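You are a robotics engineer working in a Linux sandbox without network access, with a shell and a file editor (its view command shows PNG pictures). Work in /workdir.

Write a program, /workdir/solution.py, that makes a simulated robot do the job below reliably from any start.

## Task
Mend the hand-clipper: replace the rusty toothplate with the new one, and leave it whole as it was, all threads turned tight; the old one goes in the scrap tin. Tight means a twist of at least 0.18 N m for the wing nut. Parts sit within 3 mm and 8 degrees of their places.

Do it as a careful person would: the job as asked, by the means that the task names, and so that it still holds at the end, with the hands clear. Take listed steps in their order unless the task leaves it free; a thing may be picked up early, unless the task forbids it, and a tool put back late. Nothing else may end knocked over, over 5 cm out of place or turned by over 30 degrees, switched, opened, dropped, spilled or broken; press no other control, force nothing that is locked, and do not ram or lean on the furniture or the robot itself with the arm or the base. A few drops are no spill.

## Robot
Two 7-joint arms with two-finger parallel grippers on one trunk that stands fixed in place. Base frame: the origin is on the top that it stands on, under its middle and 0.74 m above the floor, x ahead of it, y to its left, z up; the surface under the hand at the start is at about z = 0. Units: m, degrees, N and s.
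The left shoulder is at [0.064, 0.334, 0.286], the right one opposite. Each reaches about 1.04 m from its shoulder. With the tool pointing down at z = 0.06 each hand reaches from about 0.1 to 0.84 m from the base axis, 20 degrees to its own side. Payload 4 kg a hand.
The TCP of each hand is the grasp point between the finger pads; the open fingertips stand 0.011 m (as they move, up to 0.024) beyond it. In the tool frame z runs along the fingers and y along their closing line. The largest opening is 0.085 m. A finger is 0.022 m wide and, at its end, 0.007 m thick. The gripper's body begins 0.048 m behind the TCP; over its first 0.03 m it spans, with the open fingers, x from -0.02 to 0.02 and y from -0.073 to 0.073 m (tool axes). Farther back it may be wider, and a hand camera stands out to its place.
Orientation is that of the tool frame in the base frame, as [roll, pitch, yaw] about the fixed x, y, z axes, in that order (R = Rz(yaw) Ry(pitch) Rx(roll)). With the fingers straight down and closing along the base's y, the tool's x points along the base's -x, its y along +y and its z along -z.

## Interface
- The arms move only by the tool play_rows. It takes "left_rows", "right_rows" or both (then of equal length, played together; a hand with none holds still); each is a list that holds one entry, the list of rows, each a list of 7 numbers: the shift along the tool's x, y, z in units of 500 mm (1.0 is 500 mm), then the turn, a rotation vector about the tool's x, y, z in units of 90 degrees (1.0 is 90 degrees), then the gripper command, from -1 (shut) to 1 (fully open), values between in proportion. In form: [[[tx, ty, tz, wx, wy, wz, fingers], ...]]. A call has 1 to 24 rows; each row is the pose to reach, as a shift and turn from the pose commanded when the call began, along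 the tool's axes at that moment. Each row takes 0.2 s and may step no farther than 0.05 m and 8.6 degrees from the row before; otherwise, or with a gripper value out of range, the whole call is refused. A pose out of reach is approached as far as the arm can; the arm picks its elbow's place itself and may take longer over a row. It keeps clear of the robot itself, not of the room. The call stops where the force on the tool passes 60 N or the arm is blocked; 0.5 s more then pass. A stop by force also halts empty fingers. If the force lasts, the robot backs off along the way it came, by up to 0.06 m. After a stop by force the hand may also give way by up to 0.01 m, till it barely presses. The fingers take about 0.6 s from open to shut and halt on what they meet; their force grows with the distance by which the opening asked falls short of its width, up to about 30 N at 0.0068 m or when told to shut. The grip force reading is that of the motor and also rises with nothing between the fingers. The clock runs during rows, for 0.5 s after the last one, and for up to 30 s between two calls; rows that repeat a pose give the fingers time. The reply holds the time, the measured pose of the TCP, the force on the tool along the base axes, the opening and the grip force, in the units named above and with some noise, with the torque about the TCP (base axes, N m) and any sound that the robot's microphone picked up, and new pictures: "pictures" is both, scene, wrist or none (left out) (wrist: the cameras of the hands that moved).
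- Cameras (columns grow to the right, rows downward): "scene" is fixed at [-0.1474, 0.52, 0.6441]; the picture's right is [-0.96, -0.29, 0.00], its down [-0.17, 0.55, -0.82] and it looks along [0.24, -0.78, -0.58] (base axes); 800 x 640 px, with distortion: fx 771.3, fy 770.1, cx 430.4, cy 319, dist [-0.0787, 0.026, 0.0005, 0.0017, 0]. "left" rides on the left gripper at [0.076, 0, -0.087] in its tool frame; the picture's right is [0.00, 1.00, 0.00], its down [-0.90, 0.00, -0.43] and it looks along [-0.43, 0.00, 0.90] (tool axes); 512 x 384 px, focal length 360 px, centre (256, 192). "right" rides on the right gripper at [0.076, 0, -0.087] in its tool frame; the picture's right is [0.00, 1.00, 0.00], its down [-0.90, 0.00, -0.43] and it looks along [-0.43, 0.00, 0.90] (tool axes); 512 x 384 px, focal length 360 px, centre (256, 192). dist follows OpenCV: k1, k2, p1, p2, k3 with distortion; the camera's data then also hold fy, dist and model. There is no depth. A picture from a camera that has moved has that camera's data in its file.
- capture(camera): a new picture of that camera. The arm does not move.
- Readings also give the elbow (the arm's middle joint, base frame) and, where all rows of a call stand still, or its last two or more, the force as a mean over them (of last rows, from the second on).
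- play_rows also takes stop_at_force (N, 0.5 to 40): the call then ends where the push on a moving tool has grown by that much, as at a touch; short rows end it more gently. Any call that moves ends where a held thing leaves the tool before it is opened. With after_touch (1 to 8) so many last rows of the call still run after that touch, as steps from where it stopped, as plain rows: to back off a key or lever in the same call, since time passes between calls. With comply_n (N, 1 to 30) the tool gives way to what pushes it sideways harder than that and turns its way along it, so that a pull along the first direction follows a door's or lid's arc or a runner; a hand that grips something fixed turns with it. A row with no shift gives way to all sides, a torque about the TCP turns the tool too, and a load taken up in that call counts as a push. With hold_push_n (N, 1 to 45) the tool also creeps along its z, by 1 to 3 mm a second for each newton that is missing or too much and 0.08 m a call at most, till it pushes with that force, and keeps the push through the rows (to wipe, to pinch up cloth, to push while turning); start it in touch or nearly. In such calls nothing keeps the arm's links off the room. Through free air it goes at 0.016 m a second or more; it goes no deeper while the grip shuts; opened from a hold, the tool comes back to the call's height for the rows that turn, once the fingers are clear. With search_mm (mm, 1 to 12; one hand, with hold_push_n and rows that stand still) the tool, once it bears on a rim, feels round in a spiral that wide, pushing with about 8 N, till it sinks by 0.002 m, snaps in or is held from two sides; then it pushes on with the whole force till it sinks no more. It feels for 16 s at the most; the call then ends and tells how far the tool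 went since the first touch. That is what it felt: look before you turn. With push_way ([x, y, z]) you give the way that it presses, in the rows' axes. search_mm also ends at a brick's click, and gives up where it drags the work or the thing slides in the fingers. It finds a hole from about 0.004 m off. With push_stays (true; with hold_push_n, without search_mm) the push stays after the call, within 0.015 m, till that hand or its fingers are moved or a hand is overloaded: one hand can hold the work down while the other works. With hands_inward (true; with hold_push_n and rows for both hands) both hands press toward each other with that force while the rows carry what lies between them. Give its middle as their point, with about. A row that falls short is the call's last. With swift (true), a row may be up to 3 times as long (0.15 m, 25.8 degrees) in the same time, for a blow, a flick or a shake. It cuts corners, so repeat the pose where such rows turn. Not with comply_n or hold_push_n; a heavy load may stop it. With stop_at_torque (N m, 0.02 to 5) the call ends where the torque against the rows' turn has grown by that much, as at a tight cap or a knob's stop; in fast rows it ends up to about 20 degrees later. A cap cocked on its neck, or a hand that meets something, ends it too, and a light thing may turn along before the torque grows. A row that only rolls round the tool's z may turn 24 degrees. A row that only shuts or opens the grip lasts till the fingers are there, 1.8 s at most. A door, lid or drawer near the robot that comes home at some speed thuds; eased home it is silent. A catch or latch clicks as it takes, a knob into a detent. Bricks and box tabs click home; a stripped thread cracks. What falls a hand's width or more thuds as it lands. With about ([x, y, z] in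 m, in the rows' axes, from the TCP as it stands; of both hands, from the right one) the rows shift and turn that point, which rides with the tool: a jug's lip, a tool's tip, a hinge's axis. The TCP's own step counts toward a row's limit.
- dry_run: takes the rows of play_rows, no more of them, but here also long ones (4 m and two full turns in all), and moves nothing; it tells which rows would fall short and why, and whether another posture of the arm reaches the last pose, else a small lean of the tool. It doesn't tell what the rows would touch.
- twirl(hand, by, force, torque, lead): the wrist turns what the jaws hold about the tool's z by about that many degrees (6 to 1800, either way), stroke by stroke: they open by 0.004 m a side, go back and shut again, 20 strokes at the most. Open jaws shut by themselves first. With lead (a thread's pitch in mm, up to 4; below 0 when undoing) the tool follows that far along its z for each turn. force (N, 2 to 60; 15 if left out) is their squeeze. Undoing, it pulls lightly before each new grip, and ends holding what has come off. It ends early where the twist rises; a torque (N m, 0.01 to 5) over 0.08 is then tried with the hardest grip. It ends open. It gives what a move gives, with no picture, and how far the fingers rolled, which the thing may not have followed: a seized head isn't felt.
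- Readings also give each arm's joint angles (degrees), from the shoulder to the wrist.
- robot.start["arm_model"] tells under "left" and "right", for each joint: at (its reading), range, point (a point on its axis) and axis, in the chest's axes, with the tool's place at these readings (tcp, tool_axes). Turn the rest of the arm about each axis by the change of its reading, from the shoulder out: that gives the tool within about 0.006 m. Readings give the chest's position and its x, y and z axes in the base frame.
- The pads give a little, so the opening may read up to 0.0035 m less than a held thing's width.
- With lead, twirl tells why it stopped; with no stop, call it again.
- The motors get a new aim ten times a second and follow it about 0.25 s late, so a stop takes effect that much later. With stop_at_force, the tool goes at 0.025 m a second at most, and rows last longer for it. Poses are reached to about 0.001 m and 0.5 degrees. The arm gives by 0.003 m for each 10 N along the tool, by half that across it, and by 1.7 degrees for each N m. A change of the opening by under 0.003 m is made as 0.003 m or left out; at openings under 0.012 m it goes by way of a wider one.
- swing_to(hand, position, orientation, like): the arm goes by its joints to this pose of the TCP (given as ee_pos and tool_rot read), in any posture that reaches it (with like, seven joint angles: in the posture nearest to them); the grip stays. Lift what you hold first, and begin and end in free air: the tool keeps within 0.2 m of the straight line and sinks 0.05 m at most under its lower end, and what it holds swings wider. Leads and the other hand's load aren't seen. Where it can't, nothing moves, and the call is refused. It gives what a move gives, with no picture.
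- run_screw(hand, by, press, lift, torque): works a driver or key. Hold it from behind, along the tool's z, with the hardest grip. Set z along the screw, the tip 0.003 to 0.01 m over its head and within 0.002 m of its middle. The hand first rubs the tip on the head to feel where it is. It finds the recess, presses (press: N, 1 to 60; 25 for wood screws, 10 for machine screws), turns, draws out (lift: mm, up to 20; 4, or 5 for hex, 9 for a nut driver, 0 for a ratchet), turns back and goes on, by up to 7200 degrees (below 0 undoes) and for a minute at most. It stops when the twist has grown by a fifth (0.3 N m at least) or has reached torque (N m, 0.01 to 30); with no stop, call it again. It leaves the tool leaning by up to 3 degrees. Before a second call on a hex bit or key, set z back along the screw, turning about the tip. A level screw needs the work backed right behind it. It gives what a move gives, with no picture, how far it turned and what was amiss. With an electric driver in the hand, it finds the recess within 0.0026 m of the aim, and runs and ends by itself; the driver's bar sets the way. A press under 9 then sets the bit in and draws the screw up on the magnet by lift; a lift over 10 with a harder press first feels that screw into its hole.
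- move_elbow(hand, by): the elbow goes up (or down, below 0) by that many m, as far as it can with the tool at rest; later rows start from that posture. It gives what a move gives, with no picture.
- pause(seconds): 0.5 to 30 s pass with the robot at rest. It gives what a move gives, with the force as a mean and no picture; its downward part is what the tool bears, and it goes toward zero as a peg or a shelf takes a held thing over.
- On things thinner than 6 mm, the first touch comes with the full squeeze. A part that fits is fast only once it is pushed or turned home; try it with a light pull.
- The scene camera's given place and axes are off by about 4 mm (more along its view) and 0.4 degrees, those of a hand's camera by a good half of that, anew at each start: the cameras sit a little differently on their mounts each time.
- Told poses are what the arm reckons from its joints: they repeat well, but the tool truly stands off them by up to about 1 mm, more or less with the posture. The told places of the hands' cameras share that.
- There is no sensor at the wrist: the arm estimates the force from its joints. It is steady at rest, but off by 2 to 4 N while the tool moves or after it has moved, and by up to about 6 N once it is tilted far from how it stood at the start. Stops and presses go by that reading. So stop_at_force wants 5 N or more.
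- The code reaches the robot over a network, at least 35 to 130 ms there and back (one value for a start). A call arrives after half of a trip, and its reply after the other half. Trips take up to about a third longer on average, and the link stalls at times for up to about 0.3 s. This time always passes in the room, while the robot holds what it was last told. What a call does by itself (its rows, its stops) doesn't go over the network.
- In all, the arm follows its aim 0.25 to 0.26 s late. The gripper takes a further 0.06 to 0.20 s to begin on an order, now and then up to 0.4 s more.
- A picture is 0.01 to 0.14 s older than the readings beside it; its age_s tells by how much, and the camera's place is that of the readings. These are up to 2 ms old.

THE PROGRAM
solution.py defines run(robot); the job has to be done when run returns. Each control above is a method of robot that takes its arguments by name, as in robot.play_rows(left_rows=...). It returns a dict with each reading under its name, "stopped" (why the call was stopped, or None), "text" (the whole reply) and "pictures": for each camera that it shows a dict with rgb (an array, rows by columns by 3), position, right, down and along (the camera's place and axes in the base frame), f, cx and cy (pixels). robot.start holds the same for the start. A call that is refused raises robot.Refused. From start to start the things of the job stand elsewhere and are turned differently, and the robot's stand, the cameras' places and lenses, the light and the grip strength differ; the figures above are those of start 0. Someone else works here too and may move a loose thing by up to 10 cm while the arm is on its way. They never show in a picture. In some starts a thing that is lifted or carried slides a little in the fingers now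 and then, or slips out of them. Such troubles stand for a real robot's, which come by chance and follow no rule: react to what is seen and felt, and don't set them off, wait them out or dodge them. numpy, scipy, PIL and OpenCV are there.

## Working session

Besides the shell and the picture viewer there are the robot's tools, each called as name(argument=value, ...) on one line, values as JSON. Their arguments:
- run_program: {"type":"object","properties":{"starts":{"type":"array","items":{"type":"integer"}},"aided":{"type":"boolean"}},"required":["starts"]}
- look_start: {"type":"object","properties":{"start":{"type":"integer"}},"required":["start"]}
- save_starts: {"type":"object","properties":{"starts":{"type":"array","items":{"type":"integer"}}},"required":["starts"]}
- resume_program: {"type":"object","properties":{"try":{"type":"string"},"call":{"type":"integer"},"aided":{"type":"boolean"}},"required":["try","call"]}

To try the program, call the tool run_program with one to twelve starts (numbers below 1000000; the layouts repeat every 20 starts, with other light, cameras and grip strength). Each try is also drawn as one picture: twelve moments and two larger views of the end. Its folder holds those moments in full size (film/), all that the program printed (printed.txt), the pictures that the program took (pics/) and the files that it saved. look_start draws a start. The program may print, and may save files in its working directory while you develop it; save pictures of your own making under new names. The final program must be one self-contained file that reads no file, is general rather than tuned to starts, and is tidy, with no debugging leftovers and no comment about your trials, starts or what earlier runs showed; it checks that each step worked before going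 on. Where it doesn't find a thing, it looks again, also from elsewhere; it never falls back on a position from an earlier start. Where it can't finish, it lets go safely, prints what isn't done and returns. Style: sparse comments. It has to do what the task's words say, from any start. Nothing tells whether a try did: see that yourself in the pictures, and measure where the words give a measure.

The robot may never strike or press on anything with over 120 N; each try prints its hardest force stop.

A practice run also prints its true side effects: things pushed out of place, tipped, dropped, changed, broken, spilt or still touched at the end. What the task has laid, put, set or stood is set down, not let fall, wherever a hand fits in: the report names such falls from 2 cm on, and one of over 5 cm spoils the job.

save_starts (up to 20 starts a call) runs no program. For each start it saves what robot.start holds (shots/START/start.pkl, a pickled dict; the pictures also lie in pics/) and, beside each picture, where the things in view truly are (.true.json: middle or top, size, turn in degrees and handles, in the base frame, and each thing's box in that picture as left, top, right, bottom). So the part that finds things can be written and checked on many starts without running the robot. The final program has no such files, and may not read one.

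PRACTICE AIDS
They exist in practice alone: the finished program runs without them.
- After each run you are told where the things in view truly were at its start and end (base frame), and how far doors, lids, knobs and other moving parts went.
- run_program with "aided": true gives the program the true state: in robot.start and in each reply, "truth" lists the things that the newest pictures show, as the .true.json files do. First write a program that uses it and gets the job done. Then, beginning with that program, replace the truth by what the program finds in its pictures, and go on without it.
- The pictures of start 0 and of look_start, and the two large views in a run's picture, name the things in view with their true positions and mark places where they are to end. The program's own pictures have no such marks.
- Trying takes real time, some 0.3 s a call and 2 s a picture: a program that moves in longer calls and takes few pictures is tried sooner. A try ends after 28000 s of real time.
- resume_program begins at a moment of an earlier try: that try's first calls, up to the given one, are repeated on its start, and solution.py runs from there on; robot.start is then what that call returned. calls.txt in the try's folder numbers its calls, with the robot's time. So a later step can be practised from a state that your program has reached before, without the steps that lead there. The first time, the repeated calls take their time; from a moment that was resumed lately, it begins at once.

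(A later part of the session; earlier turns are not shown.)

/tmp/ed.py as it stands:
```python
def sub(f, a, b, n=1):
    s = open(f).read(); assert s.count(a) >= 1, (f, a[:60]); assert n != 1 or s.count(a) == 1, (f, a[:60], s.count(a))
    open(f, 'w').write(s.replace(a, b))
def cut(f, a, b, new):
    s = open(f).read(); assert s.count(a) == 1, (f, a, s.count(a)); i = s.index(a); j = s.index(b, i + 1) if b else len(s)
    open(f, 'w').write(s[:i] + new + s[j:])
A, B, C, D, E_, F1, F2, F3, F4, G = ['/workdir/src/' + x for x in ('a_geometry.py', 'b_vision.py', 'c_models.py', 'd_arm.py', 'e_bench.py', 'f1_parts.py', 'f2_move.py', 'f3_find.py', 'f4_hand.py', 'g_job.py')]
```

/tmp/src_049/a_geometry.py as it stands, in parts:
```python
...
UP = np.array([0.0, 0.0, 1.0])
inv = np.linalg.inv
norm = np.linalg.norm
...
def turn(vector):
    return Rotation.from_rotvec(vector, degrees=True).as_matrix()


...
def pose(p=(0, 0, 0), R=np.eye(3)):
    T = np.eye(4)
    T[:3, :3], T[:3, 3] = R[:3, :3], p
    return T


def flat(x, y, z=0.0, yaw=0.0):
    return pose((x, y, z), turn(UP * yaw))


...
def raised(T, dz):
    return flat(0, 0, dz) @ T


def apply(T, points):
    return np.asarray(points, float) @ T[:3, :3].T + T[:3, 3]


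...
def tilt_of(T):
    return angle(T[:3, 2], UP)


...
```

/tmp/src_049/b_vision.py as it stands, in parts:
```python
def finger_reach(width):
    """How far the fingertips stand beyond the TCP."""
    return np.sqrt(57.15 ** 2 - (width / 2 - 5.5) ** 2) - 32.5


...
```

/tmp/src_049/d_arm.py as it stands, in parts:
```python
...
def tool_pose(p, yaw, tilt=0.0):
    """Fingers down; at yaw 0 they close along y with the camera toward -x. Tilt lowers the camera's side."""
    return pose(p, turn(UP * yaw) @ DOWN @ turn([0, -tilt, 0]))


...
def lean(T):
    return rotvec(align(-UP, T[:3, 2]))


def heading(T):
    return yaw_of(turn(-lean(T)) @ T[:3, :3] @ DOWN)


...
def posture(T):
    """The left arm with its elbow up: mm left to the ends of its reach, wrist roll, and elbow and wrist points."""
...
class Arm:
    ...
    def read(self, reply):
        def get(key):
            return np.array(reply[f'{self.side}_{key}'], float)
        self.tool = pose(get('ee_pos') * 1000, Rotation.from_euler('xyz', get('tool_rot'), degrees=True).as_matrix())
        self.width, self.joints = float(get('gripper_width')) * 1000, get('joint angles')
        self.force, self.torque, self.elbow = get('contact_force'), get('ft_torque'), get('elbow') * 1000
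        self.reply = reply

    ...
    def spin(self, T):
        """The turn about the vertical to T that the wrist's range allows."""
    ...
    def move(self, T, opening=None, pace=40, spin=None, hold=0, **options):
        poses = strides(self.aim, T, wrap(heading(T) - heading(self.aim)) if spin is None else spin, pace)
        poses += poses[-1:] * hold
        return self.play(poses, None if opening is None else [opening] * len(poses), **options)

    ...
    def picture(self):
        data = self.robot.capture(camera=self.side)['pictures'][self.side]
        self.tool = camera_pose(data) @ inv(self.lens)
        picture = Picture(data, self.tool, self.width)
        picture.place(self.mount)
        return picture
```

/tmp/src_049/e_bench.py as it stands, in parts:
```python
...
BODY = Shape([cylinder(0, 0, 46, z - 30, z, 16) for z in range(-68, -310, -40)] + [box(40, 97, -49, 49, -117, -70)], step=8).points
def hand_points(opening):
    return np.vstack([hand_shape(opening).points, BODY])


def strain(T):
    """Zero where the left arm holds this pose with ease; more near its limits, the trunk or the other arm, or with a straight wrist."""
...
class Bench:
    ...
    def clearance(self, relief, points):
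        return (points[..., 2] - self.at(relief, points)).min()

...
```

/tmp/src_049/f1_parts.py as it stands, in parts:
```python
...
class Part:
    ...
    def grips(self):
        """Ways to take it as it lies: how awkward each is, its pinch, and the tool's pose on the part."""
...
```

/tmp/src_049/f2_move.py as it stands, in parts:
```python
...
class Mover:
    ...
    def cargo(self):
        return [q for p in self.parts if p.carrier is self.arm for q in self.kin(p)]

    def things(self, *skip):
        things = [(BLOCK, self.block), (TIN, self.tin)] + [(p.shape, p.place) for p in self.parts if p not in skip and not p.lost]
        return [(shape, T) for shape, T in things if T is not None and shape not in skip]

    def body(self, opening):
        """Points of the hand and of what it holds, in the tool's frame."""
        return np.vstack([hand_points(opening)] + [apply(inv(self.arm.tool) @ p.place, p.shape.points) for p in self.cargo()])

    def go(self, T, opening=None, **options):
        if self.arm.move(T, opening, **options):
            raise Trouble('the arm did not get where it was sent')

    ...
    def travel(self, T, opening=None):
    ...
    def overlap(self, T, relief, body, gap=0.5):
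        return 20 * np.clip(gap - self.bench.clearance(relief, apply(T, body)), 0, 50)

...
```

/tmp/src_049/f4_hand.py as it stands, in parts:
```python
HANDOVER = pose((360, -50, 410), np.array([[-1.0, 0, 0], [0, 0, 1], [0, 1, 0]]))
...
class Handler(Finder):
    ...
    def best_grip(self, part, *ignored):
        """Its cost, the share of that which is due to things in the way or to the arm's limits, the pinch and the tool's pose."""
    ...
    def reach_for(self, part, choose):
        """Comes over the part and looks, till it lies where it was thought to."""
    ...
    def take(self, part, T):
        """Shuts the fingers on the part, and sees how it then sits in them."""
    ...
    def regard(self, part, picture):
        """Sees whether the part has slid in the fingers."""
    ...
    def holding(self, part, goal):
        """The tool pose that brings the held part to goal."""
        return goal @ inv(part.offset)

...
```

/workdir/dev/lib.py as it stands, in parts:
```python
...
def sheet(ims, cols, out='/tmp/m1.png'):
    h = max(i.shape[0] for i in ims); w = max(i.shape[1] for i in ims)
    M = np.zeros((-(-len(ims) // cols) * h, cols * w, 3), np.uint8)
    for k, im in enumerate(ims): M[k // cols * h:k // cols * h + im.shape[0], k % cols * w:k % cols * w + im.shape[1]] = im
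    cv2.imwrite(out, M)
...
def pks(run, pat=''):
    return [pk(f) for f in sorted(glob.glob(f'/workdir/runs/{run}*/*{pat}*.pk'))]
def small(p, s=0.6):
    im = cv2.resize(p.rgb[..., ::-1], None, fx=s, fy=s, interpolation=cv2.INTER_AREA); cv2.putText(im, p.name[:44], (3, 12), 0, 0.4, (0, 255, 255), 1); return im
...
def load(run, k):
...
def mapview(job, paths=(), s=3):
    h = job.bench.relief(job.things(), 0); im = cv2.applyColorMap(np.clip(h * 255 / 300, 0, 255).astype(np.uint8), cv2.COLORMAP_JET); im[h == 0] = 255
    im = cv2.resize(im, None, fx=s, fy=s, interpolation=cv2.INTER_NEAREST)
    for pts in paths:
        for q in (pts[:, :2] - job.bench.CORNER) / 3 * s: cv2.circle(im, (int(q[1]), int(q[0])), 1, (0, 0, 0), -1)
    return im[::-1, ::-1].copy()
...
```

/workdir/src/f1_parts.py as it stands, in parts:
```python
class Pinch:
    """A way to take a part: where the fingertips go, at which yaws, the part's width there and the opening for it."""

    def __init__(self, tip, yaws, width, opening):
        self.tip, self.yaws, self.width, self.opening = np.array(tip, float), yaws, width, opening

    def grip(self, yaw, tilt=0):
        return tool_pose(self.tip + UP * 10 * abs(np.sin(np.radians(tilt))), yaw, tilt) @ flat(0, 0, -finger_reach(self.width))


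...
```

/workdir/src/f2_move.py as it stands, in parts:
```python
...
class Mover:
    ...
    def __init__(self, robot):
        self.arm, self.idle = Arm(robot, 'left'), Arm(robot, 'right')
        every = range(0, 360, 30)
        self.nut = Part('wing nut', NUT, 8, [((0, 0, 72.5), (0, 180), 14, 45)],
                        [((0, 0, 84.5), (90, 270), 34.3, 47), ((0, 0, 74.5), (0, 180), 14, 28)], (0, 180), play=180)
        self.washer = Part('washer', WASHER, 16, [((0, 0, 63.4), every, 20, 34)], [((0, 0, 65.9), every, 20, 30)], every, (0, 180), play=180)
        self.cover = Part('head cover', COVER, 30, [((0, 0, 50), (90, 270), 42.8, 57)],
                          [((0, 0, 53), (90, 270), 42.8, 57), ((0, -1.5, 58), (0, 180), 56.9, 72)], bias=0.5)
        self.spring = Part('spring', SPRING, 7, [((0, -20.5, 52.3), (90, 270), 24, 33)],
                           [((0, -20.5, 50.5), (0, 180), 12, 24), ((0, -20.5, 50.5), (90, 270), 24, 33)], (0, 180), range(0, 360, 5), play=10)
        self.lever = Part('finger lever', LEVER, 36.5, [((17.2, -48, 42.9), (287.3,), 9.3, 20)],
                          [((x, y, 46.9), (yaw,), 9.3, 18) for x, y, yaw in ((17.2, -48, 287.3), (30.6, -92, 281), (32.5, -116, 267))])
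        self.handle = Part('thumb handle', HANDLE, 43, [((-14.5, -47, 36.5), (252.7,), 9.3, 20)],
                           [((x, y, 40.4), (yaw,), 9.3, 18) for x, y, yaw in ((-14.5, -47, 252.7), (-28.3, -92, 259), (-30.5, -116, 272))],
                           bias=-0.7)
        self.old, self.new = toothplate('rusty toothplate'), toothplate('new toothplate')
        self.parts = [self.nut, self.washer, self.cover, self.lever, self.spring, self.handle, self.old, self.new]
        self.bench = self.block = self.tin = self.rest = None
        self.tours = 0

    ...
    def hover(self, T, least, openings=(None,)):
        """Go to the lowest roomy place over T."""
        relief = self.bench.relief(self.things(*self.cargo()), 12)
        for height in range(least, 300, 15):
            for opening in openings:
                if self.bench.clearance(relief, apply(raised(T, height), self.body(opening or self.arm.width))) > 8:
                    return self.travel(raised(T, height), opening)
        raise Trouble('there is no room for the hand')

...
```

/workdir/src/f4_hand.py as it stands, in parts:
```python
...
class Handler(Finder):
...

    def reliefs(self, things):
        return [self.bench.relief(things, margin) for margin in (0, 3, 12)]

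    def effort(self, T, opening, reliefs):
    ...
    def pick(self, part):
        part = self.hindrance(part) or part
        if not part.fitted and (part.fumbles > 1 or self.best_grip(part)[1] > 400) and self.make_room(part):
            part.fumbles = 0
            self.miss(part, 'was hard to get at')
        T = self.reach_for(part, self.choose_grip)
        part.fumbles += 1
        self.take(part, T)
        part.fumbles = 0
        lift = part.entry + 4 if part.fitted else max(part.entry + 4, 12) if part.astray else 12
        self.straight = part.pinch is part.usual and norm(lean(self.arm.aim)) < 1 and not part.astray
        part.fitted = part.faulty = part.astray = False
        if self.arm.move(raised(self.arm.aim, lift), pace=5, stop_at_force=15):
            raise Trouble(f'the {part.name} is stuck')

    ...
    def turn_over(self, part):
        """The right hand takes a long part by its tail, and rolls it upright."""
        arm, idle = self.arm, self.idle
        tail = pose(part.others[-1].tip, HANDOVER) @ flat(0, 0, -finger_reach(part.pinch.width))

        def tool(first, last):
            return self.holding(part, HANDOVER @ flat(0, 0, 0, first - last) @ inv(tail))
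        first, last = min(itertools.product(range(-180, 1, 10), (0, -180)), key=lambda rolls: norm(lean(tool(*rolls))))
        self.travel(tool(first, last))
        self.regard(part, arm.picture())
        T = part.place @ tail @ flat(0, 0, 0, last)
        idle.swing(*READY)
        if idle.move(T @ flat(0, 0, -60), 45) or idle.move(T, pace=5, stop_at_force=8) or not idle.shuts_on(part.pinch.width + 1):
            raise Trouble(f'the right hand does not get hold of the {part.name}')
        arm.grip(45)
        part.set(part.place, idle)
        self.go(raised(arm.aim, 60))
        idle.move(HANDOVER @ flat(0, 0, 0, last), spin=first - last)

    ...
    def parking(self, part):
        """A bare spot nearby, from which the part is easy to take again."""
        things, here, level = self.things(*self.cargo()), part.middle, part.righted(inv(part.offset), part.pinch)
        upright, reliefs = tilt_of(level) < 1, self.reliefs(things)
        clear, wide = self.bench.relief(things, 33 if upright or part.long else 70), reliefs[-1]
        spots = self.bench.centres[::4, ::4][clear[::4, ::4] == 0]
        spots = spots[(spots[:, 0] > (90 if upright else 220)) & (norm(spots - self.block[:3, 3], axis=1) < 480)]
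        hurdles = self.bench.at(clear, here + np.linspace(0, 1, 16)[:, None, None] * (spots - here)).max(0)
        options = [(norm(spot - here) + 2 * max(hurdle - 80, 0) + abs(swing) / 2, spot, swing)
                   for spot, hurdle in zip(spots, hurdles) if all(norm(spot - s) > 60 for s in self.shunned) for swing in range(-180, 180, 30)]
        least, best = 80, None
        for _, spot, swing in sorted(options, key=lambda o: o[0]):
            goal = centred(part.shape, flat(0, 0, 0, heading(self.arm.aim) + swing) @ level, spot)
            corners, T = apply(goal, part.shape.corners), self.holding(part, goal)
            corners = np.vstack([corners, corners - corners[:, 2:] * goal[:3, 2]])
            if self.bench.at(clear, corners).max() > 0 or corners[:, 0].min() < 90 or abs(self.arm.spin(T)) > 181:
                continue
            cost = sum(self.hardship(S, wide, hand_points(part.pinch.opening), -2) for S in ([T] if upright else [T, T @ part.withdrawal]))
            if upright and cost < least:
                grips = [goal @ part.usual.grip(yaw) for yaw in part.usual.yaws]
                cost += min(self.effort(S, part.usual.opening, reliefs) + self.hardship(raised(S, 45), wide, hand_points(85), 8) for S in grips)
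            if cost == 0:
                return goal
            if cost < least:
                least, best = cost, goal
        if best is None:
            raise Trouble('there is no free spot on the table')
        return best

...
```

```bash
cd /workdir; cat dev/lib.py | head -70; grep -v "truth\|None at\|block 0\|regard\|askew\|press\|comes_off" runs/049_start158/log.txt | grep "^[0-9]\|TROUBLE\|FORCED\|short\|recover" | cut -c1-150 | sed -n '1,200p' | awk '{printf "%s\n", $0}' | sed 's/| call.*//' | tr '\n' ';' | cut -c1-6000
```

```text
import pickle, glob, sys, re, time
for f in sorted(glob.glob('/workdir/src/*.py')):
    exec(compile(open(f).read(), f, 'exec'))
CAL = {s: np.load(f'/workdir/dev/cal{s}.npy') for s in (5, 16)}
def mount_of(s): return pose(CAL[s][:3] * 1000, turn(np.degrees(CAL[s][3:])))
def old(name):
    f = glob.glob('/workdir/runs/' + name.replace('/', '*/') + '.pkl')[0]
    d = pickle.load(open(f, 'rb'))
    p = Picture(d['pic'], pose(d['p'] * 1000, d['R']), d['w'] * 1000)
    s = int(re.search(r'start(\d+)', f).group(1))
    if s in CAL: p.place(mount_of(s))
    p.name = name
    return p
def draw(pic, items, scale=3, crop=None, hand=False):
    im = cv2.resize(pic.rgb[..., ::-1], None, fx=scale, fy=scale, interpolation=cv2.INTER_CUBIC)
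    allp = []
    for k, (shape, T) in enumerate(items):
        idx, X, u, n = pic.edges(shape, T, [o for j, o in enumerate(items) if j != k])
        allp.append(u)
        for q in (u + 0.5) * scale - 0.5: cv2.circle(im, (int(round(q[0] * 16)), int(round(q[1] * 16))), 14, [(0, 0, 255), (0, 255, 0), (255, 0, 255)][k % 3], -1, cv2.LINE_AA, 4)
    if hand:
        h = hand_shape(pic.width); i = h.outline(apply(inv(pic.tool), pic.eye))
        for q in (pic.project(apply(pic.tool, h.points[i])) + 0.5) * scale: cv2.circle(im, (int(np.clip(q[0], -9, 9999)), int(np.clip(q[1], -9, 9999))), 2, (0, 255, 255), -1)
    if crop:
        u = np.vstack(allp[:1]); c = (u.min(0) + u.max(0)) / 2 if len(u) else pic.size / 2
        c = np.clip(c, np.array(crop) / 2, pic.size - np.array(crop) / 2)
        x0, y0 = ((c - np.array(crop) / 2) * scale).astype(int)
        im = im[y0:y0 + int(crop[1] * scale), x0:x0 + int(crop[0] * scale)].copy()
    cv2.putText(im, getattr(pic, 'name', ''), (3, 12), 0, 0.45, (0, 255, 255), 1)
    return im
def sheet(ims, cols, out='/tmp/m1.png'):
    h = max(i.shape[0] for i in ims); w = max(i.shape[1] for i in ims)
    M = np.zeros((-(-len(ims) // cols) * h, cols * w, 3), np.uint8)
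    for k, im in enumerate(ims): M[k // cols * h:k // cols * h + im.shape[0], k % cols * w:k % cols * w + im.shape[1]] = im
    cv2.imwrite(out, M)
np.set_printoptions(precision=2, suppress=True, linewidth=200)
def pk(f):
    if not f.startswith('/'): f = sorted(glob.glob('/workdir/runs/' + f.replace('/', '*/') + '*.pk'))[0]
    d = pickle.load(open(f, 'rb')); d['pic']['rgb'] = cv2.imdecode(d['pic']['rgb'], 1)
    p = Picture(d['pic'], d['tool'], d['width']); p.place(d['mount']); p.name = '/'.join(f.split('/')[-2:])[:-3]; p.d = d
    return p
def pks(run, pat=''):
    return [pk(f) for f in sorted(glob.glob(f'/workdir/runs/{run}*/*{pat}*.pk'))]
def small(p, s=0.6):
    im = cv2.resize(p.rgb[..., ::-1], None, fx=s, fy=s, interpolation=cv2.INTER_AREA); cv2.putText(im, p.name[:44], (3, 12), 0, 0.4, (0, 255, 255), 1); return im
def run_pics(r): return [pk(f) for f in sorted(glob.glob(f'/workdir/runs/{r}/*.pk'))]
def truth(P):
    out = {}
    for p in P:
        t = p.d['truth']
        for x in (t['things'] if isinstance(t, dict) else t or []): out[x['name']] = x
    return out
NAMES={'wing nut':NUT,'washer':WASHER,'head cover':COVER,'finger lever':LEVER,'thumb handle':HANDLE,'new toothplate':PLATE,'rusty toothplate':PLATE,'spring':SPRING}
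def compare(P):
    for p in P:
        st=p.d['state']; tr=truth([p])
        for n,(T,c,f) in st['parts'].items():
            t=tr.get(n.replace('washer','brass washer'))
            if t and T is not None and c=='arm':
                X=apply(T,NAMES[n].corners); print(p.name[-22:],n,'est',apply(T,NAMES[n].middle).round(1),round(yaw_of(T),1),'true',np.array(t['centre'])*1000,t['yaw'],'tilt',t['tilt'],'z',np.array(t['foot_top_z'])*1000,X[:,2].min().round(1))
class FakeRobot:
    class Refused(Exception): pass
def load(run, k):
    s = pickle.load(open(f'/workdir/runs/{run}/state{k:02d}.sv', 'rb'))
    r = FakeRobot(); r.start = dict(pictures={x: dict(position=[0, 0, 0], right=[1, 0, 0], down=[0, 1, 0], along=[0, 0, 1]) for x in ('left', 'right')})
    for x in ('left', 'right'):
        r.start.update({f'{x}_ee_pos': s['aim'][:3, 3] / 1000, f'{x}_tool_rot': Rotation.from_matrix(s['aim'][:3, :3]).as_euler('xyz', degrees=True), f'{x}_gripper_width': s['opening'] / 1000,
                        f'{x}_joint angles': [0] * 6 + [posture(s['aim'])[1]], f'{x}_contact_force': [0] * 3, f'{x}_elbow': [0] * 3, f'{x}_ft_torque': [0] * 3})
    job = Job(r); src = open('/workdir/dev/hook2.py').read(); i = src.index('def _load'); g = dict(globals(), _calls=[0], _count=[0]); exec(src[i:src.index('RESUME = None')], g); g['_load'](job, s)
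    job.path = []
0 find the things ;1 unscrew the wing nut ;2 lay the wing nut aside ;3 take off the washer ;4 lay the washer aside ;5 take off the head cover ;6 lay the head cover aside ;7 take off the finger lever ;8 lay the finger lever aside ;9 take off the thumb handle ;10 lay the thumb handle aside ;11 take off the rusty toothplate ;12 put the rusty toothplate in the tin ;13 pick up the new toothplate ;14 lay the new toothplate aside ;15 pick up the new toothplate ;16 lay the new toothplate aside ;17 pick up the new toothplate ;18 lay the new toothplate aside ;19 pick up the new toothplate ;20 lay the new toothplate aside ;21 pick up the new toothplate ;22 lay the new toothplate aside ;23 pick up the new toothplate ;24 lay the new toothplate aside ;25 pick up the new toothplate ;26 lay the new toothplate aside ;27 pick up the new toothplate ;28 lay the new toothplate aside ;29 pick up the new toothplate ;30 lay the new toothplate aside ;31 pick up the new toothplate ;32 lay the new toothplate aside ;33 pick up the new toothplate ;34 lay the new toothplate aside ;35 pick up the new toothplate ;36 lay the new toothplate aside ;37 pick up the new toothplate ;38 lay the new toothplate aside ;39 pick up the new toothplate ;40 lay the new toothplate aside ;41 pick up the new toothplate ;42 lay the new toothplate aside ;43 pick up the new toothplate ;44 lay the new toothplate aside ;45 pick up the new toothplate ;46 lay the new toothplate aside ;47 pick up the new toothplate ;48 put on the new toothplate ;49 pick up the thumb handle ;50 put on the thumb handle ;51 pick up the finger lever ;52 put on the finger lever ;   FORCED finger lever 12 14 [ 258.1 -163.2  117.8];   TROUBLE Slipped('forced') call 586 at (258.1 -163.2 117.8 y-109.8 t179.4) ion.py", line 2003, in _playF1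;53 find the finger lever ;   t826 recover #126 finger lever (237.1 -120.1 3.5 y-19.7 t19.9) w85.1 None   fitted False astray True;54 find the spring ;   t895 recover #141 spring (396.2 -303.0 -45.2 y-159.5 t0.0) w85.1 None   fitted False astray False;55 pick up the finger lever ;56 lay the finger lever aside ;57 pick up the finger lever ;58 put on the finger lever ;59 pick up the spring ;      play {} short at [ 382.4 -278.   275.1] goal [ 388.01 -284.18  282.42] F [-1.  -0.8 -1.9] tq [ 0.28 -0.09 -0.03] q7 84.2 [];   TROUBLE Trouble('the arm did not get where it was sent') call 692 at (382.4 -278.0 275.1 y8.6 t156.9) "solution.py", line 916, in go;60 pick up the spring ;      play {} short at [ 383.6 -278.3  276.9] goal [ 388.01 -284.18  282.42] F [-0.5  0.2  0.7] tq [-0.02  0.2  -0.22] q7 87.8 [];   TROUBLE Trouble('the arm did not get where it was sent') call 697 at (383.6 -278.3 276.9 y10.5 t156.5) "solution.py", line 916, in go;61 pick up the spring ;      play {} short at [ 384.4 -278.5  277.7] goal [ 388.01 -284.18  282.42] F [-0.6 -0.3 -1.3] tq [ 0.11  0.   -0.22] q7 89.7 [];   TROUBLE Trouble('the arm did not get where it was sent') call 702 at (384.4 -278.5 277.7 y11.4 t156.2) "solution.py", line 916, in go;62 pick up the spring ;      play {} short at [ 384.6 -278.3  277.7] goal [ 388.01 -284.18  282.42] F [-0.7 -0.4 -0.3] tq [ 0.02  0.12 -0.15] q7 91.0 [];   TROUBLE Trouble('the arm did not get where it was sent') call 707 at (384.6 -278.3 277.7 y13.0 t156.3) "solution.py", line 916, in go;63 pick up the spring ;      play {} short at [ 384.5 -278.7  278.8] goal [ 388.01 -284.18  282.42] F [ 0.2 -0.2  0.6] tq [ 0.07  0.27 -0.15] q7 92.6 [];   TROUBLE Trouble('the arm did not get where it was sent') call 712 at (384.5 -278.7 278.8 y14.2 t156.3) "solution.py",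 line 916, in go;64 pick up the spring ;      play {} short at [ 385.8 -278.6  279.1] goal [ 388.01 -284.18  282.42] F [-0.4  1.   0.5] tq [-0.09  0.04 -0.12] q7 93.0 [];   TROUBLE Trouble('the arm did not get where it was sent') call 717 at (385.8 -278.6 279.1 y14.2 t156.3) "solution.py", line 916, in go;65 pick up the spring ;      play {} short at [ 385.4 -279.3  279.5] goal [ 388.01 -284.18  282.42] F [-0.6  1.2  0.5] tq [-0.08  0.15 -0.22] q7 94.5 [];   TROUBLE Trouble('the arm did not get where it was sent') call 722 at (385.4 -279.3 279.5 y14.8 t156.0) "solution.py", line 916, in go;66 pick up the spring ;      play {} short at [ 385.6 -279.3  279.1] goal [ 388.01 -284.18  282.42] F [-0.6  0.9  0.1] tq [ 0.    0.11 -0.18] q7 94.4 [];   TROUBLE Trouble('the arm did not get where it was sent') call 727 at (385.6 -279.3 279.1 y14.9 t156.0) "solution.py", line 916, in go;67 pick up the spring ;      play {} short at [ 385.5 -279.2  279.4] goal [ 388.01 -284.18  282.42] F [-0.5  2.   0. ] tq [-0.09  0.09 -0.27] q7 94.6 [];   TROUBLE Trouble('the arm did not get where it was sent') call 732 at (385.5 -279.2 279.4 y15.3 t156.0) "solution.py", line 916, in go;68 pick up the spring ;
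```

```bash
cd /workdir; awk '/^13 pick/{f=1} /^22 /{f=0} f' runs/049_start158/log.txt | grep -v "regard\|None at\|play" | cut -c1-200; awk '/^43 pick/{f=1} /^49 /{f=0} f' runs/049_start158/log.txt | grep "choose_grip\|parking" | cut -c1-200; sed -n 70,110p dev/lib.py; for f in runs/049*/log.txt runs/044*/log.txt; do echo $f $(grep -c "lay the new" $f); done | awk '$2>1'
```

```text
13 pick up the new toothplate | call 206 t 365 cpu 45
   t367 choose_grip #38 new toothplate (105.2 45.2 -35.0 y-51.0 t0.0) w85.1 (125.3 49.6 32.1 y129.0 t158.0)   pinch 10.1 lean [17.1  13.84  0.  ]
   t374 spot #39 new toothplate (104.8 46.1 -35.0 y-51.0 t0.0) w21.6 True  score 0.57
   t374 choose_grip #39 new toothplate (104.8 46.1 -35.0 y-51.0 t0.0) w21.6 (124.9 50.5 32.1 y129.0 t158.0)   pinch 10.1 lean [17.09 13.86  0.  ]
   t382 pick #40 new toothplate (104.6 46.5 -22.8 y-50.4 t0.2) w9.9 None  score 0.54
14 lay the new toothplate aside | call 216 t 382 cpu 46
   t383 parking #40 new toothplate (104.5 46.7 -23.1 y-50.4 t0.2) w9.9 (111.7 50.3 -35.0 y-50.1 t0.0)  
   t390 set_down #41 new toothplate (111.7 50.3 -35.0 y-50.1 t0.0) w22.1 None  
   t390 spot #42 new toothplate (110.6 50.3 -35.0 y-51.1 t0.0) w22.1 True  score 0.60
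15 pick up the new toothplate | call 224 t 390 cpu 47
   t392 choose_grip #42 new toothplate (110.6 50.3 -35.0 y-51.1 t0.0) w22.1 (128.1 57.8 31.7 y128.9 t168.0)   pinch 10.1 lean [9.34 7.53 0.  ]
   t393 spot #43 new toothplate (110.8 49.8 -35.0 y-50.9 t0.0) w22.1 True  score 0.59
   t393 choose_grip #43 new toothplate (110.8 49.8 -35.0 y-50.9 t0.0) w22.1 (128.3 57.4 31.7 y129.1 t168.0)   pinch 10.1 lean [9.31 7.57 0.  ]
   t399 pick #44 new toothplate (109.8 51.1 -23.1 y-52.0 t0.3) w9.9 None  score 0.52
16 lay the new toothplate aside | call 232 t 399 cpu 47
   t400 parking #44 new toothplate (109.7 51.3 -23.1 y-52.0 t0.3) w9.9 (111.3 50.8 -35.0 y-51.7 t0.0)  
   t406 set_down #45 new toothplate (111.3 50.8 -35.0 y-51.7 t0.0) w22.1 None  
   t407 spot #46 new toothplate (111.4 49.2 -35.0 y-51.5 t0.0) w22.1 True  score 0.58
17 pick up the new toothplate | call 240 t 407 cpu 48
   t408 choose_grip #46 new toothplate (111.4 49.2 -35.0 y-51.5 t0.0) w22.1 (129.0 56.6 31.7 y128.5 t168.0)   pinch 10.1 lean [9.39 7.48 0.  ]
   t409 spot #47 new toothplate (111.7 49.0 -35.0 y-51.4 t0.0) w22.1 True  score 0.57
   t409 choose_grip #47 new toothplate (111.7 49.0 -35.0 y-51.4 t0.0) w22.1 (129.3 56.5 31.7 y128.6 t168.0)   pinch 10.1 lean [9.38 7.49 0.  ]
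   t418 pick #48 new toothplate (112.1 49.4 -23.2 y-51.3 t0.3) w9.9 None  score 0.56
18 lay the new toothplate aside | call 251 t 418 cpu 49
   t419 parking #48 new toothplate (112.0 49.5 -23.4 y-51.4 t0.3) w9.9 (111.3 50.7 -35.0 y-51.5 t0.0)  
   t425 set_down #49 new toothplate (111.3 50.7 -35.0 y-51.5 t0.0) w22.1 None  
   t426 spot #50 new toothplate (110.9 49.6 -35.0 y-51.5 t0.0) w22.1 True  score 0.56
19 pick up the new toothplate | call 259 t 426 cpu 49
   t427 choose_grip #50 new toothplate (110.9 49.6 -35.0 y-51.5 t0.0) w22.1 (128.5 57.0 31.7 y128.5 t168.0)   pinch 10.1 lean [9.39 7.48 0.  ]
   t428 spot #51 new toothplate (111.1 49.2 -35.0 y-51.3 t0.0) w22.1 True  score 0.60
   t428 choose_grip #51 new toothplate (111.1 49.2 -35.0 y-51.3 t0.0) w22.1 (128.6 56.7 31.7 y128.7 t168.0)   pinch 10.1 lean [9.36 7.5  0.  ]
   t434 pick #52 new toothplate (111.2 50.0 -23.3 y-50.6 t0.2) w9.9 None  score 0.52
20 lay the new toothplate aside | call 267 t 434 cpu 50
   t435 parking #52 new toothplate (111.2 50.0 -23.5 y-50.6 t0.2) w9.9 (111.5 50.5 -35.0 y-50.6 t0.0)  
   t442 set_down #53 new toothplate (111.5 50.5 -35.0 y-50.6 t0.0) w22.1 None  
   t443 spot #54 new toothplate (111.8 49.6 -35.0 y-51.1 t0.0) w22.1 True  score 0.56
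21 pick up the new toothplate | call 275 t 443 cpu 51
   t444 choose_grip #54 new toothplate (111.8 49.6 -35.0 y-51.1 t0.0) w22.1 (129.3 57.2 31.7 y128.9 t168.0)   pinch 10.1 lean [9.33 7.54 0.  ]
   t445 spot #55 new toothplate (111.8 49.4 -35.0 y-51.0 t0.0) w22.1 True  score 0.59
   t445 choose_grip #55 new toothplate (111.8 49.4 -35.0 y-51.0 t0.0) w22.1 (129.3 57.0 31.7 y129.0 t168.0)   pinch 10.1 lean [9.33 7.55 0.  ]
   t455 pick #56 new toothplate (111.6 50.2 -22.3 y-51.1 t0.1) w9.9 None  score 0.53
   t655 choose_grip #98 new toothplate (111.4 49.3 -35.0 y-50.2 t0.0) w22.1 (128.8 57.1 31.7 y129.8 t168.0)   pinch 10.1 lean [9.23 7.67 0.  ]
   t656 choose_grip #99 new toothplate (111.5 49.4 -35.0 y-50.0 t0.0) w22.1 (128.9 57.3 31.7 y130.0 t168.0)   pinch 10.1 lean [9.19 7.72 0.  ]
   t664 parking #100 new toothplate (111.3 50.5 -22.6 y-50.0 t0.1) w9.9 (111.7 50.2 -35.0 y-49.7 t0.0)  
   t672 choose_grip #102 new toothplate (111.3 49.8 -35.0 y-50.3 t0.0) w22.1 (128.8 57.6 31.7 y129.7 t168.0)   pinch 10.1 lean [9.23 7.66 0.  ]
   t673 choose_grip #103 new toothplate (111.3 49.5 -35.0 y-50.2 t0.0) w22.1 (128.7 57.3 31.7 y129.8 t168.0)   pinch 10.1 lean [9.22 7.68 0.  ]
   t684 parking #104 new toothplate (111.0 50.2 -22.9 y-49.7 t0.1) w9.9 (111.8 50.2 -35.0 y-49.7 t0.0)  
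    job.path = []
    def play(poses, openings=None, **o):
        job.path += poses; job.arm.aim = job.arm.tool = poses[-1]
        if openings: job.arm.opening = job.arm.width = openings[-1]
    job.arm.play = play
    return job
def mapview(job, paths=(), s=3):
    h = job.bench.relief(job.things(), 0); im = cv2.applyColorMap(np.clip(h * 255 / 300, 0, 255).astype(np.uint8), cv2.COLORMAP_JET); im[h == 0] = 255
    im = cv2.resize(im, None, fx=s, fy=s, interpolation=cv2.INTER_NEAREST)
    for pts in paths:
        for q in (pts[:, :2] - job.bench.CORNER) / 3 * s: cv2.circle(im, (int(q[1]), int(q[0])), 1, (0, 0, 0), -1)
    return im[::-1, ::-1].copy()
def leaflet_pts(t):
    c = np.array(t['centre']) * 1000; T = flat(c[0], c[1], 0, t['yaw'])
    return T, np.array([(x, -96 + s * 152, s * 265) for x in np.linspace(-208, 208, 100) for s in np.linspace(0, 1, 40)])
def bench_of(r):
    P = [pk(f) for f in sorted(glob.glob(f'/workdir/runs/{r}/*.pk'))[:13]]
    st = P[-1].d['state']
    b = Bench(P[:7]); b.explain(BLOCK.solids, st['block']); b.explain(TIN.solids, st['tin'])
    for p in P[7:11]: b.carve(p)
    b.explain(PLATE.solids, st['parts']['new toothplate'][0])
    return b, st, P
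runs/049_start158/log.txt 17
runs/044_start129/log.txt 2
```

```bash
cd /workdir; cat > /tmp/t1.py <<'Q'
exec(open('/workdir/dev/lib.py').read())
job = load('049_start158', 17); part = job.new
reliefs = job.reliefs(job.things(part))
for cost, pinch, grip in part.grips():
    T = part.place @ grip
    if cost < 35 and norm(lean(T)) < 58:
        hand = hand_points(pinch.opening)
        print(cost, pinch.width, 'h %.0f' % heading(T), lean(T), 'strain %.0f' % strain(T), ['%.0f' % job.overlap(T, r, hand) for r in reliefs[:2]], '%.0f' % job.overlap(T, reliefs[2], BODY, 8), 'spin %.0f' % job.arm.spin(T), 'room %.0f roll %.0f' % posture(T)[:2])
Q
python /tmp/t1.py
```

```text
0 11.6 h -141 [ 0. -0.  0.] strain 0 ['0', '0'] 362 spin 89 room 37 roll -115
32 11.6 h -141 [ 7.48 -9.39  0.  ] strain 0 ['474', '474'] 624 spin 89 room 72 roll -146
32 11.6 h -141 [-7.48  9.39  0.  ] strain 9 ['0', '0'] 0 spin 89 room 16 roll -47
0 11.6 h 39 [ 0. -0.  0.] strain 0 ['247', '247'] 397 spin -91 room 37 roll 65
32 11.6 h 39 [-7.48  9.39  0.  ] strain 9 ['0', '0'] 0 spin -91 room 16 roll 133
32 11.6 h 39 [ 7.48 -9.39  0.  ] strain 0 ['1000', '1000'] 1000 spin -91 room 72 roll 34
20 10.1 h -51 [ 0. -0.  0.] strain 0 ['0', '0'] 362 spin -181 room 37 roll 155
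32 10.1 h -51 [9.39 7.48 0.  ] strain 2 ['0', '0'] 1 spin -181 room 100 roll 167
32 10.1 h -51 [-9.39 -7.48  0.  ] strain 515 ['0', '0'] 418 spin -181 room -23 roll 174
20 10.1 h 129 [ 0. -0.  0.] strain 0 ['0', '0'] 362 spin -1 room 37 roll -25
32 10.1 h 129 [-9.39 -7.48  0.  ] strain 507 ['0', '0'] 418 spin -1 room -23 roll -6
32 10.1 h 129 [9.39 7.48 0.  ] strain 0 ['0', '0'] 0 spin -1 room 100 roll -13
```

```bash
cd /workdir; cat > /tmp/t1.py <<'Q'
exec(open('/workdir/dev/lib.py').read())
job = load('049_start158', 59); part = job.spring
c, e, pinch, T = job.best_grip(part)
print(c, e, pinch.width, T[:3,3], heading(T), lean(T), posture(T)[:2], part.middle)
relief = job.bench.relief(job.things(), 12)
for h in range(45, 300, 30): print(h, [round(job.bench.clearance(relief, apply(raised(T, h), job.body(o)))) for o in (85, 60, pinch.opening)], [round(job.bench.clearance(relief, apply(T @ flat(0,0,-h), job.body(o)))) for o in (85, 60, pinch.opening)], round(posture(raised(T,h))[0]))
im = mapview(job, [apply(T, hand_points(33))[::5]], 2)
P = pks('049_start158', '141_')+pks('049_start158', '140_')+pks('049_start158', '139_')
sheet([im[100:,150:]] + [small(p,1) for p in P], 2)
Q
python /tmp/t1.py; grep -n "" runs/049_start148/log.txt | grep -v "None at\|block 0\|regard\|askew\|press\|comes_off" | tail -32 | cut -c1-230
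```

```text
78.66060359575421 0.0 12 [ 388.01 -284.18   27.42] 20.506432950995062 [  8.41 -22.48   0.  ] (np.float64(30.585449619563178), np.float64(79.0558531684182)) [ 389.03 -283.79    5.3 ]
45 [-237, -242, -193] [54, 47, 31] 28
75 [-207, -212, -163] [81, 74, 64] 24
105 [-177, -182, -133] [105, 101, 97] 19
135 [-147, -152, -103] [117, 121, 124] 13
165 [-117, -122, -73] [134, 145, 151] 6
195 [-87, -92, -43] [156, 166, 179] -3
225 [-57, -62, -13] [-379, -379, -379] -13
255 [-27, -32, 17] [-382, -382, -382] -23
285 [3, -2, 47] [-548, -548, -548] -35
277:40 pick up the spring | call 518 t 874 cpu 121
278:      play {'stop_at_force': 5} touch at [108.9 -12.5  36.4] goal [108.86 -12.53  27.56] F [ 1.2 -2.   1.5] tq [ 0.07  0.04 -0.12] q7 -36.6 []
279:   t897 make_room #100 spring (123.2 -11.2 -45.2 y-86.2 t0.0) w0.0 True  
280:   TROUBLE Trouble('the spring was hard to get at') call 531 at (143.8 -12.3 64.8 y-178.7 t147.8) lution.py", line 1044, in miss
282:41 find the spring | call 533 t 901 cpu 122
283:      discern #104 spring [100.14  -8.68   8.  ] 27.481185841096995 score 0.64 cpu 1 [100.74  -8.17   7.5 ] yaw -79 tilt 5 ([0.101, -0.008, 0.006], -79.0, 180, [0.0, 0.012])
284:   t917 recover #104 spring (120.5 -4.3 -45.2 y-79.7 t0.0) w85.1 None   fitted False astray False
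285:42 pick up the spring | call 545 t 917 cpu 125
286:   t921 choose_grip #104 spring (120.5 -4.3 -45.2 y-79.7 t0.0) w85.1 (109.2 -6.3 33.4 y-169.7 t158.0)   pinch 24 lean [-3.95 21.64  0.  ]
287:   t927 spot #105 spring (119.7 -4.5 -45.2 y-79.7 t0.0) w85.1 True  score 0.66
288:   t927 choose_grip #105 spring (119.7 -4.5 -45.2 y-79.7 t0.0) w85.1 (108.4 -6.5 33.4 y-169.7 t158.0)   pinch 24 lean [-3.95 21.64  0.  ]
291:   TROUBLE Slipped('it slipped out of the fingers') call 551 at (108.5 -6.7 33.1 y-169.7 t157.7) olution.py", line 586, in play
293:   truth []
294:43 pick up the spring | call 554 t 938 cpu 125
295:   t940 choose_grip #106 spring (119.7 -4.5 -45.2 y-79.7 t0.0) w12.1 (108.4 -6.5 33.4 y-169.7 t158.0)   pinch 24 lean [-3.95 21.64  0.  ]
296:   t942 spot #107 spring (75.4 -22.2 -45.2 y85.5 t0.0) w84.7 True  score 0.61
297:   t942 choose_grip #107 spring (75.4 -22.2 -45.2 y85.5 t0.0) w84.7 (108.7 -24.8 33.0 y-4.5 t148.0)   pinch 24 lean [ 2.49 31.9   0.  ]
298:   t950 spot #108 spring (77.1 -23.1 -45.2 y86.4 t0.0) w84.7 True  score 0.71
299:   t950 choose_grip #108 spring (77.1 -23.1 -45.2 y86.4 t0.0) w84.7 (110.4 -25.2 33.0 y-3.6 t148.0)   pinch 24 lean [ 1.99 31.94  0.  ]
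302:   TROUBLE Trouble('the spring was not between the fingers') call 572 at (110.7 -24.9 63.1 y-2.8 t148.2) lution.py", line 1324, in shut
304:44 pick up the spring | call 574 t 966 cpu 126
306:      play {'stop_at_force': 5} touch at [101.  -32.3  33.9] goal [101.91 -31.89  25.97] F [-0.3 -1.1  1.2] tq [0.01 0.03 0.01] q7 77.4 []
307:   t989 make_room #108 spring (77.1 -23.1 -45.2 y86.4 t0.0) w0.0 True  
308:   TROUBLE Trouble('the spring was hard to get at') call 585 at (136.6 -31.8 62.1 y-149.4 t147.9) lution.py", line 1044, in miss
310:45 find the spring | call 587 t 993 cpu 128
311:      discern #112 spring [105.  -24.5   8. ] 27.481185841096995 score 0.64 cpu 2 [105.77 -23.57   6.47] yaw 88 tilt 115 ([0.106, -0.023, 0.006], -94.0, 86, [0.0, 0.012])
312:   t1004 recover #112 spring (84.9 -22.1 -45.2 y85.6 t0.0) w85.1 None   fitted False astray False
313:46 pick up the spring | call 596 t 1004 cpu 131
314:   t1008 choose_grip #112 spring (84.9 -22.1 -45.2 y85.6 t0.0) w85.1 (114.4 -24.4 33.4 y175.6 t158.0)   pinch 24 lean [ 1.67 21.94  0.  ]
315:   t1010 spot #113 spring (83.9 -22.1 -45.2 y85.9 t0.0) w85.1 True  score 0.63
316:   t1010 choose_grip #113 spring (83.9 -22.1 -45.2 y85.9 t0.0) w85.1 (113.5 -24.2 33.4 y175.9 t158.0)   pinch 24 lean [ 1.57 21.94  0.  ]
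319:   TROUBLE Trouble('the spring was not between the fingers') call 607 at (113.4 -24.7 63.3 y176.1 t158.1) lution.py", line 1324, in shut
```

View /tmp/m1.png

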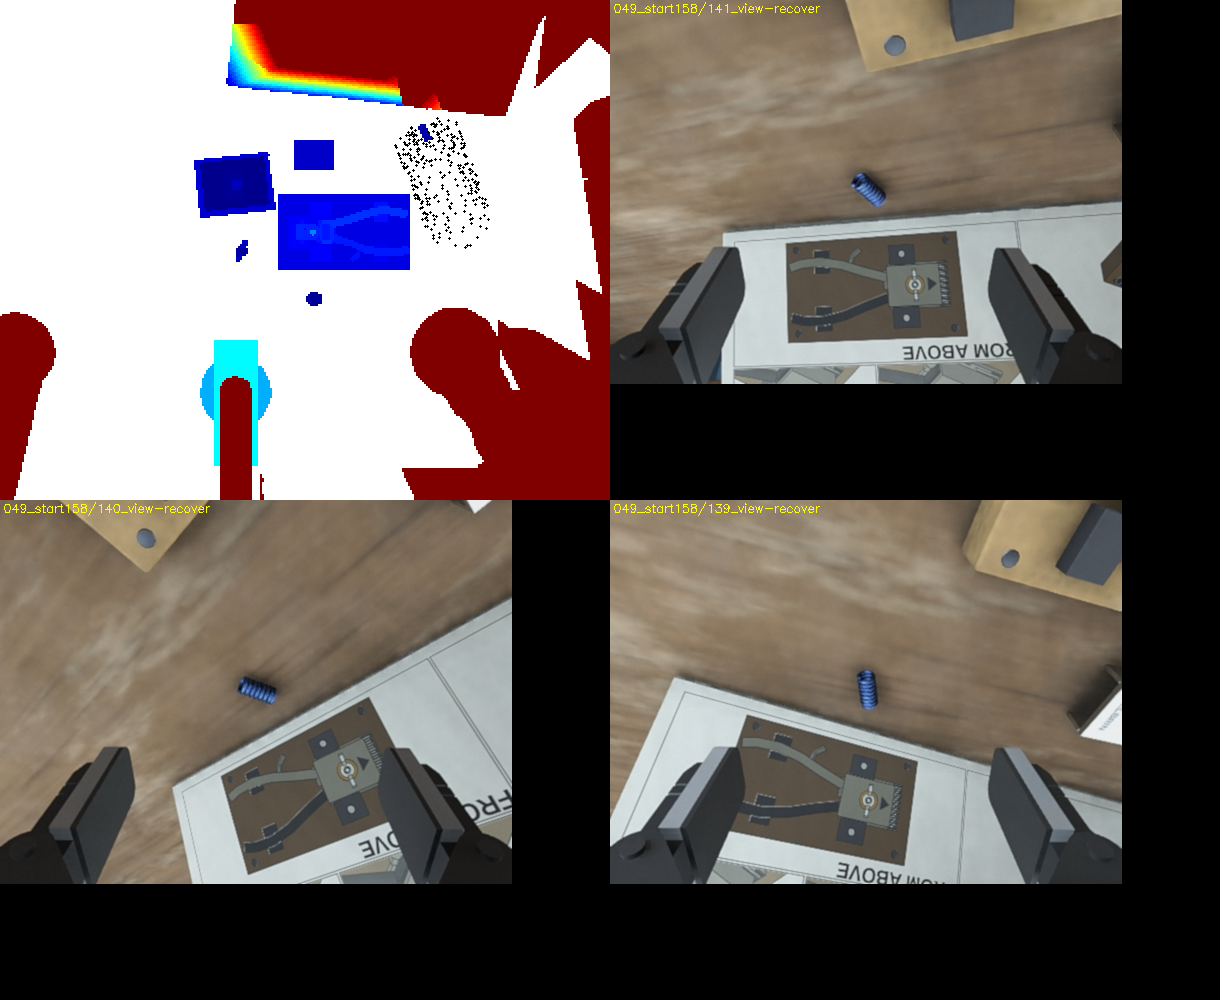

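```bash
cd /workdir; cp -r src /tmp/src_050; cat > /tmp/e1.py <<'Q'
exec(open('/tmp/ed.py').read())
sub(F1, '''    """A way to take a part: where the fingertips go, at which yaws, the part's width there and the opening for it."""

    def __init__(self, tip, yaws, width, opening):
        self.tip, self.yaws, self.width, self.opening = np.array(tip, float), yaws, width, opening

    def grip(self, yaw, tilt=0):
        return tool_pose(self.tip + UP * 10 * abs(np.sin(np.radians(tilt))), yaw, tilt) @ flat(0, 0, -finger_reach(self.width))
''', '''    """A way to take a part: where the fingertips go, at which yaws, the part's width there, the opening for it, and the room under the tips."""

    def __init__(self, tip, yaws, width, opening, room=0):
        self.tip, self.yaws, self.width, self.opening, self.room = np.array(tip, float), yaws, width, opening, room

    def grip(self, yaw, tilt=0):
        corner = 10 * abs(np.sin(np.radians(tilt)))
        return tool_pose(self.tip + UP * max(corner - self.room, 0), yaw, tilt) @ flat(0, 0, -finger_reach(self.width))
''')
sub(F2, "[((0, -20.5, 52.3), (90, 270), 24, 33)],", "[((0, -20.5, 52.3), (90, 270), 24, 33, 6)],")
sub(F2, '''        """Go to the lowest roomy place over T."""
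        relief = self.bench.relief(self.things(*self.cargo()), 12)
        for height in range(least, 300, 15):
            for opening in openings:
                if self.bench.clearance(relief, apply(raised(T, height), self.body(opening or self.arm.width))) > 8:
                    return self.travel(raised(T, height), opening)
''', '''        """Goes to the lowest roomy place over T, or behind it."""
        relief = self.bench.relief(self.things(*self.cargo()), 12)
        for height in range(least, 300, 15):
            for S, opening in itertools.product((raised(T, height), T @ flat(0, 0, -height)), openings):
                if self.bench.clearance(relief, apply(S, self.body(opening or self.arm.width))) > 8:
                    return self.travel(S, opening)
''')
sub(F4, '''    def reliefs(self, things):
        return [self.bench.relief(things, margin) for margin in (0, 3, 12)]
''', '''    def reliefs(self, things, spare=0):
        return [self.bench.relief(things, margin + spare) for margin in (0, 3, 12)]
''')
sub(F4, "upright, reliefs = tilt_of(level) < 1, self.reliefs(things)\n        clear, wide = self.bench.relief(things, 33 if upright or part.long else 70), reliefs[-1]",
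        "upright, reliefs = tilt_of(level) < 1, self.reliefs(things, 6)\n        clear, wide = self.bench.relief(things, 33 if upright or part.long else 70), self.bench.relief(things, 12)")
sub(F4, '''        T = self.reach_for(part, self.choose_grip)
        part.fumbles += 1
        self.take(part, T)
''', '''        part.fumbles += 1
        self.take(part, self.reach_for(part, self.choose_grip))
''')
sub(F4, '''        part.fitted = part.faulty = part.astray = False
        if self.arm.move''', '''        if not (self.straight or part.astray):
            self.shunned += (part.middle,)
        part.fitted = part.faulty = part.astray = False
        if self.arm.move''')
cut(F4, "        def tool(first, last):", "        self.regard(part, arm.picture())", '''        def tool(first, last, dip):
            return self.holding(part, HANDOVER @ pose(R=turn((dip, 0, 0))) @ flat(0, 0, 0, first - last) @ inv(tail))
        first, last, dip = min(itertools.product(range(-180, 1, 10), (0, -180), (0, 10, 20, 30)), key=lambda o: norm(lean(tool(*o))))
        self.travel(tool(first, last, dip))
''')
sub(F4, "        self.go(raised(arm.aim, 60))\n", "        arm.move(raised(arm.aim, HANDOVER[2, 3] + 85 - arm.aim[2, 3]))\n")
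Q
python /tmp/e1.py; cat > /tmp/t1.py <<'Q'
exec(open('/workdir/dev/lib.py').read())
import subprocess
for line in subprocess.run("grep -H '^[0-9]* turn over' runs/04[3-9]*/log.txt", shell=True, capture_output=True, text=True).stdout.split('\n')[:-1]:
    run, k = line.split('/')[1], int(line.split(':')[1].split()[0])
    if run == '049_start151' and k > 30: continue
    try: job = load(run, k)
    except Exception as e: print(run, e); continue
    part = next(p for p in job.parts if p.carrier is job.arm)
    tail = pose(part.others[-1].tip, HANDOVER) @ flat(0, 0, -finger_reach(part.pinch.width))
    def tool(first, last, dip): return job.holding(part, HANDOVER @ pose(R=turn((dip, 0, 0))) @ flat(0, 0, 0, first - last) @ inv(tail))
    o = min(itertools.product(range(-180, 1, 10), (0, -180), (0, 10, 20, 30)), key=lambda o: norm(lean(tool(*o)))); T = tool(*o)
    print(run, k, part.name, o, T[:3, 3].round(), lean(T).round(), 'room', round(posture(T)[0]), round(posture(raised(T, 495 - T[2, 3]))[0]), 'right z', (HANDOVER @ pose(R=turn((o[2], 0, 0))))[:3, 2])
Q
python /tmp/t1.py
```

```text
044_start132 42 finger lever (-180, 0, 0) [374.  43. 431.] [ 0. -3.  0.] room 78 13 right z [0. 1. 0.]
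045_start138 29 finger lever (-180, 0, 0) [375.  43. 431.] [ 1. -0.  0.] room 61 -6 right z [0. 1. 0.]
049_start141 19 finger lever (-90, -180, 20) [360.  40. 415.] [ 5. -2.  0.] room 70 -11 right z [ 0.    0.94 -0.34]
049_start144 12 finger lever (-90, 0, 0) [360.  50. 415.] [-19.  -0.   0.] room 157 85 right z [0. 1. 0.]
049_start146 13 finger lever (-70, -180, 0) [364.  43. 445.] [-2. -3.  0.] room 72 22 right z [0. 1. 0.]
049_start148 33 finger lever (-90, 0, 0) [360.  49. 415.] [-19.   1.   0.] room 151 80 right z [0. 1. 0.]
049_start150 27 finger lever (-180, 0, 0) [374.  43. 432.] [-0. -2.  0.] room 75 10 right z [0. 1. 0.]
049_start151 30 finger lever (-90, -180, 30) [360.  35. 398.] [ 7. -1.  0.] room 70 -29 right z [ 0.    0.87 -0.5 ]
049_start153 13 finger lever (-90, 0, 0) [360.  43. 417.] [1. 0. 0.] room 75 -4 right z [0. 1. 0.]
```

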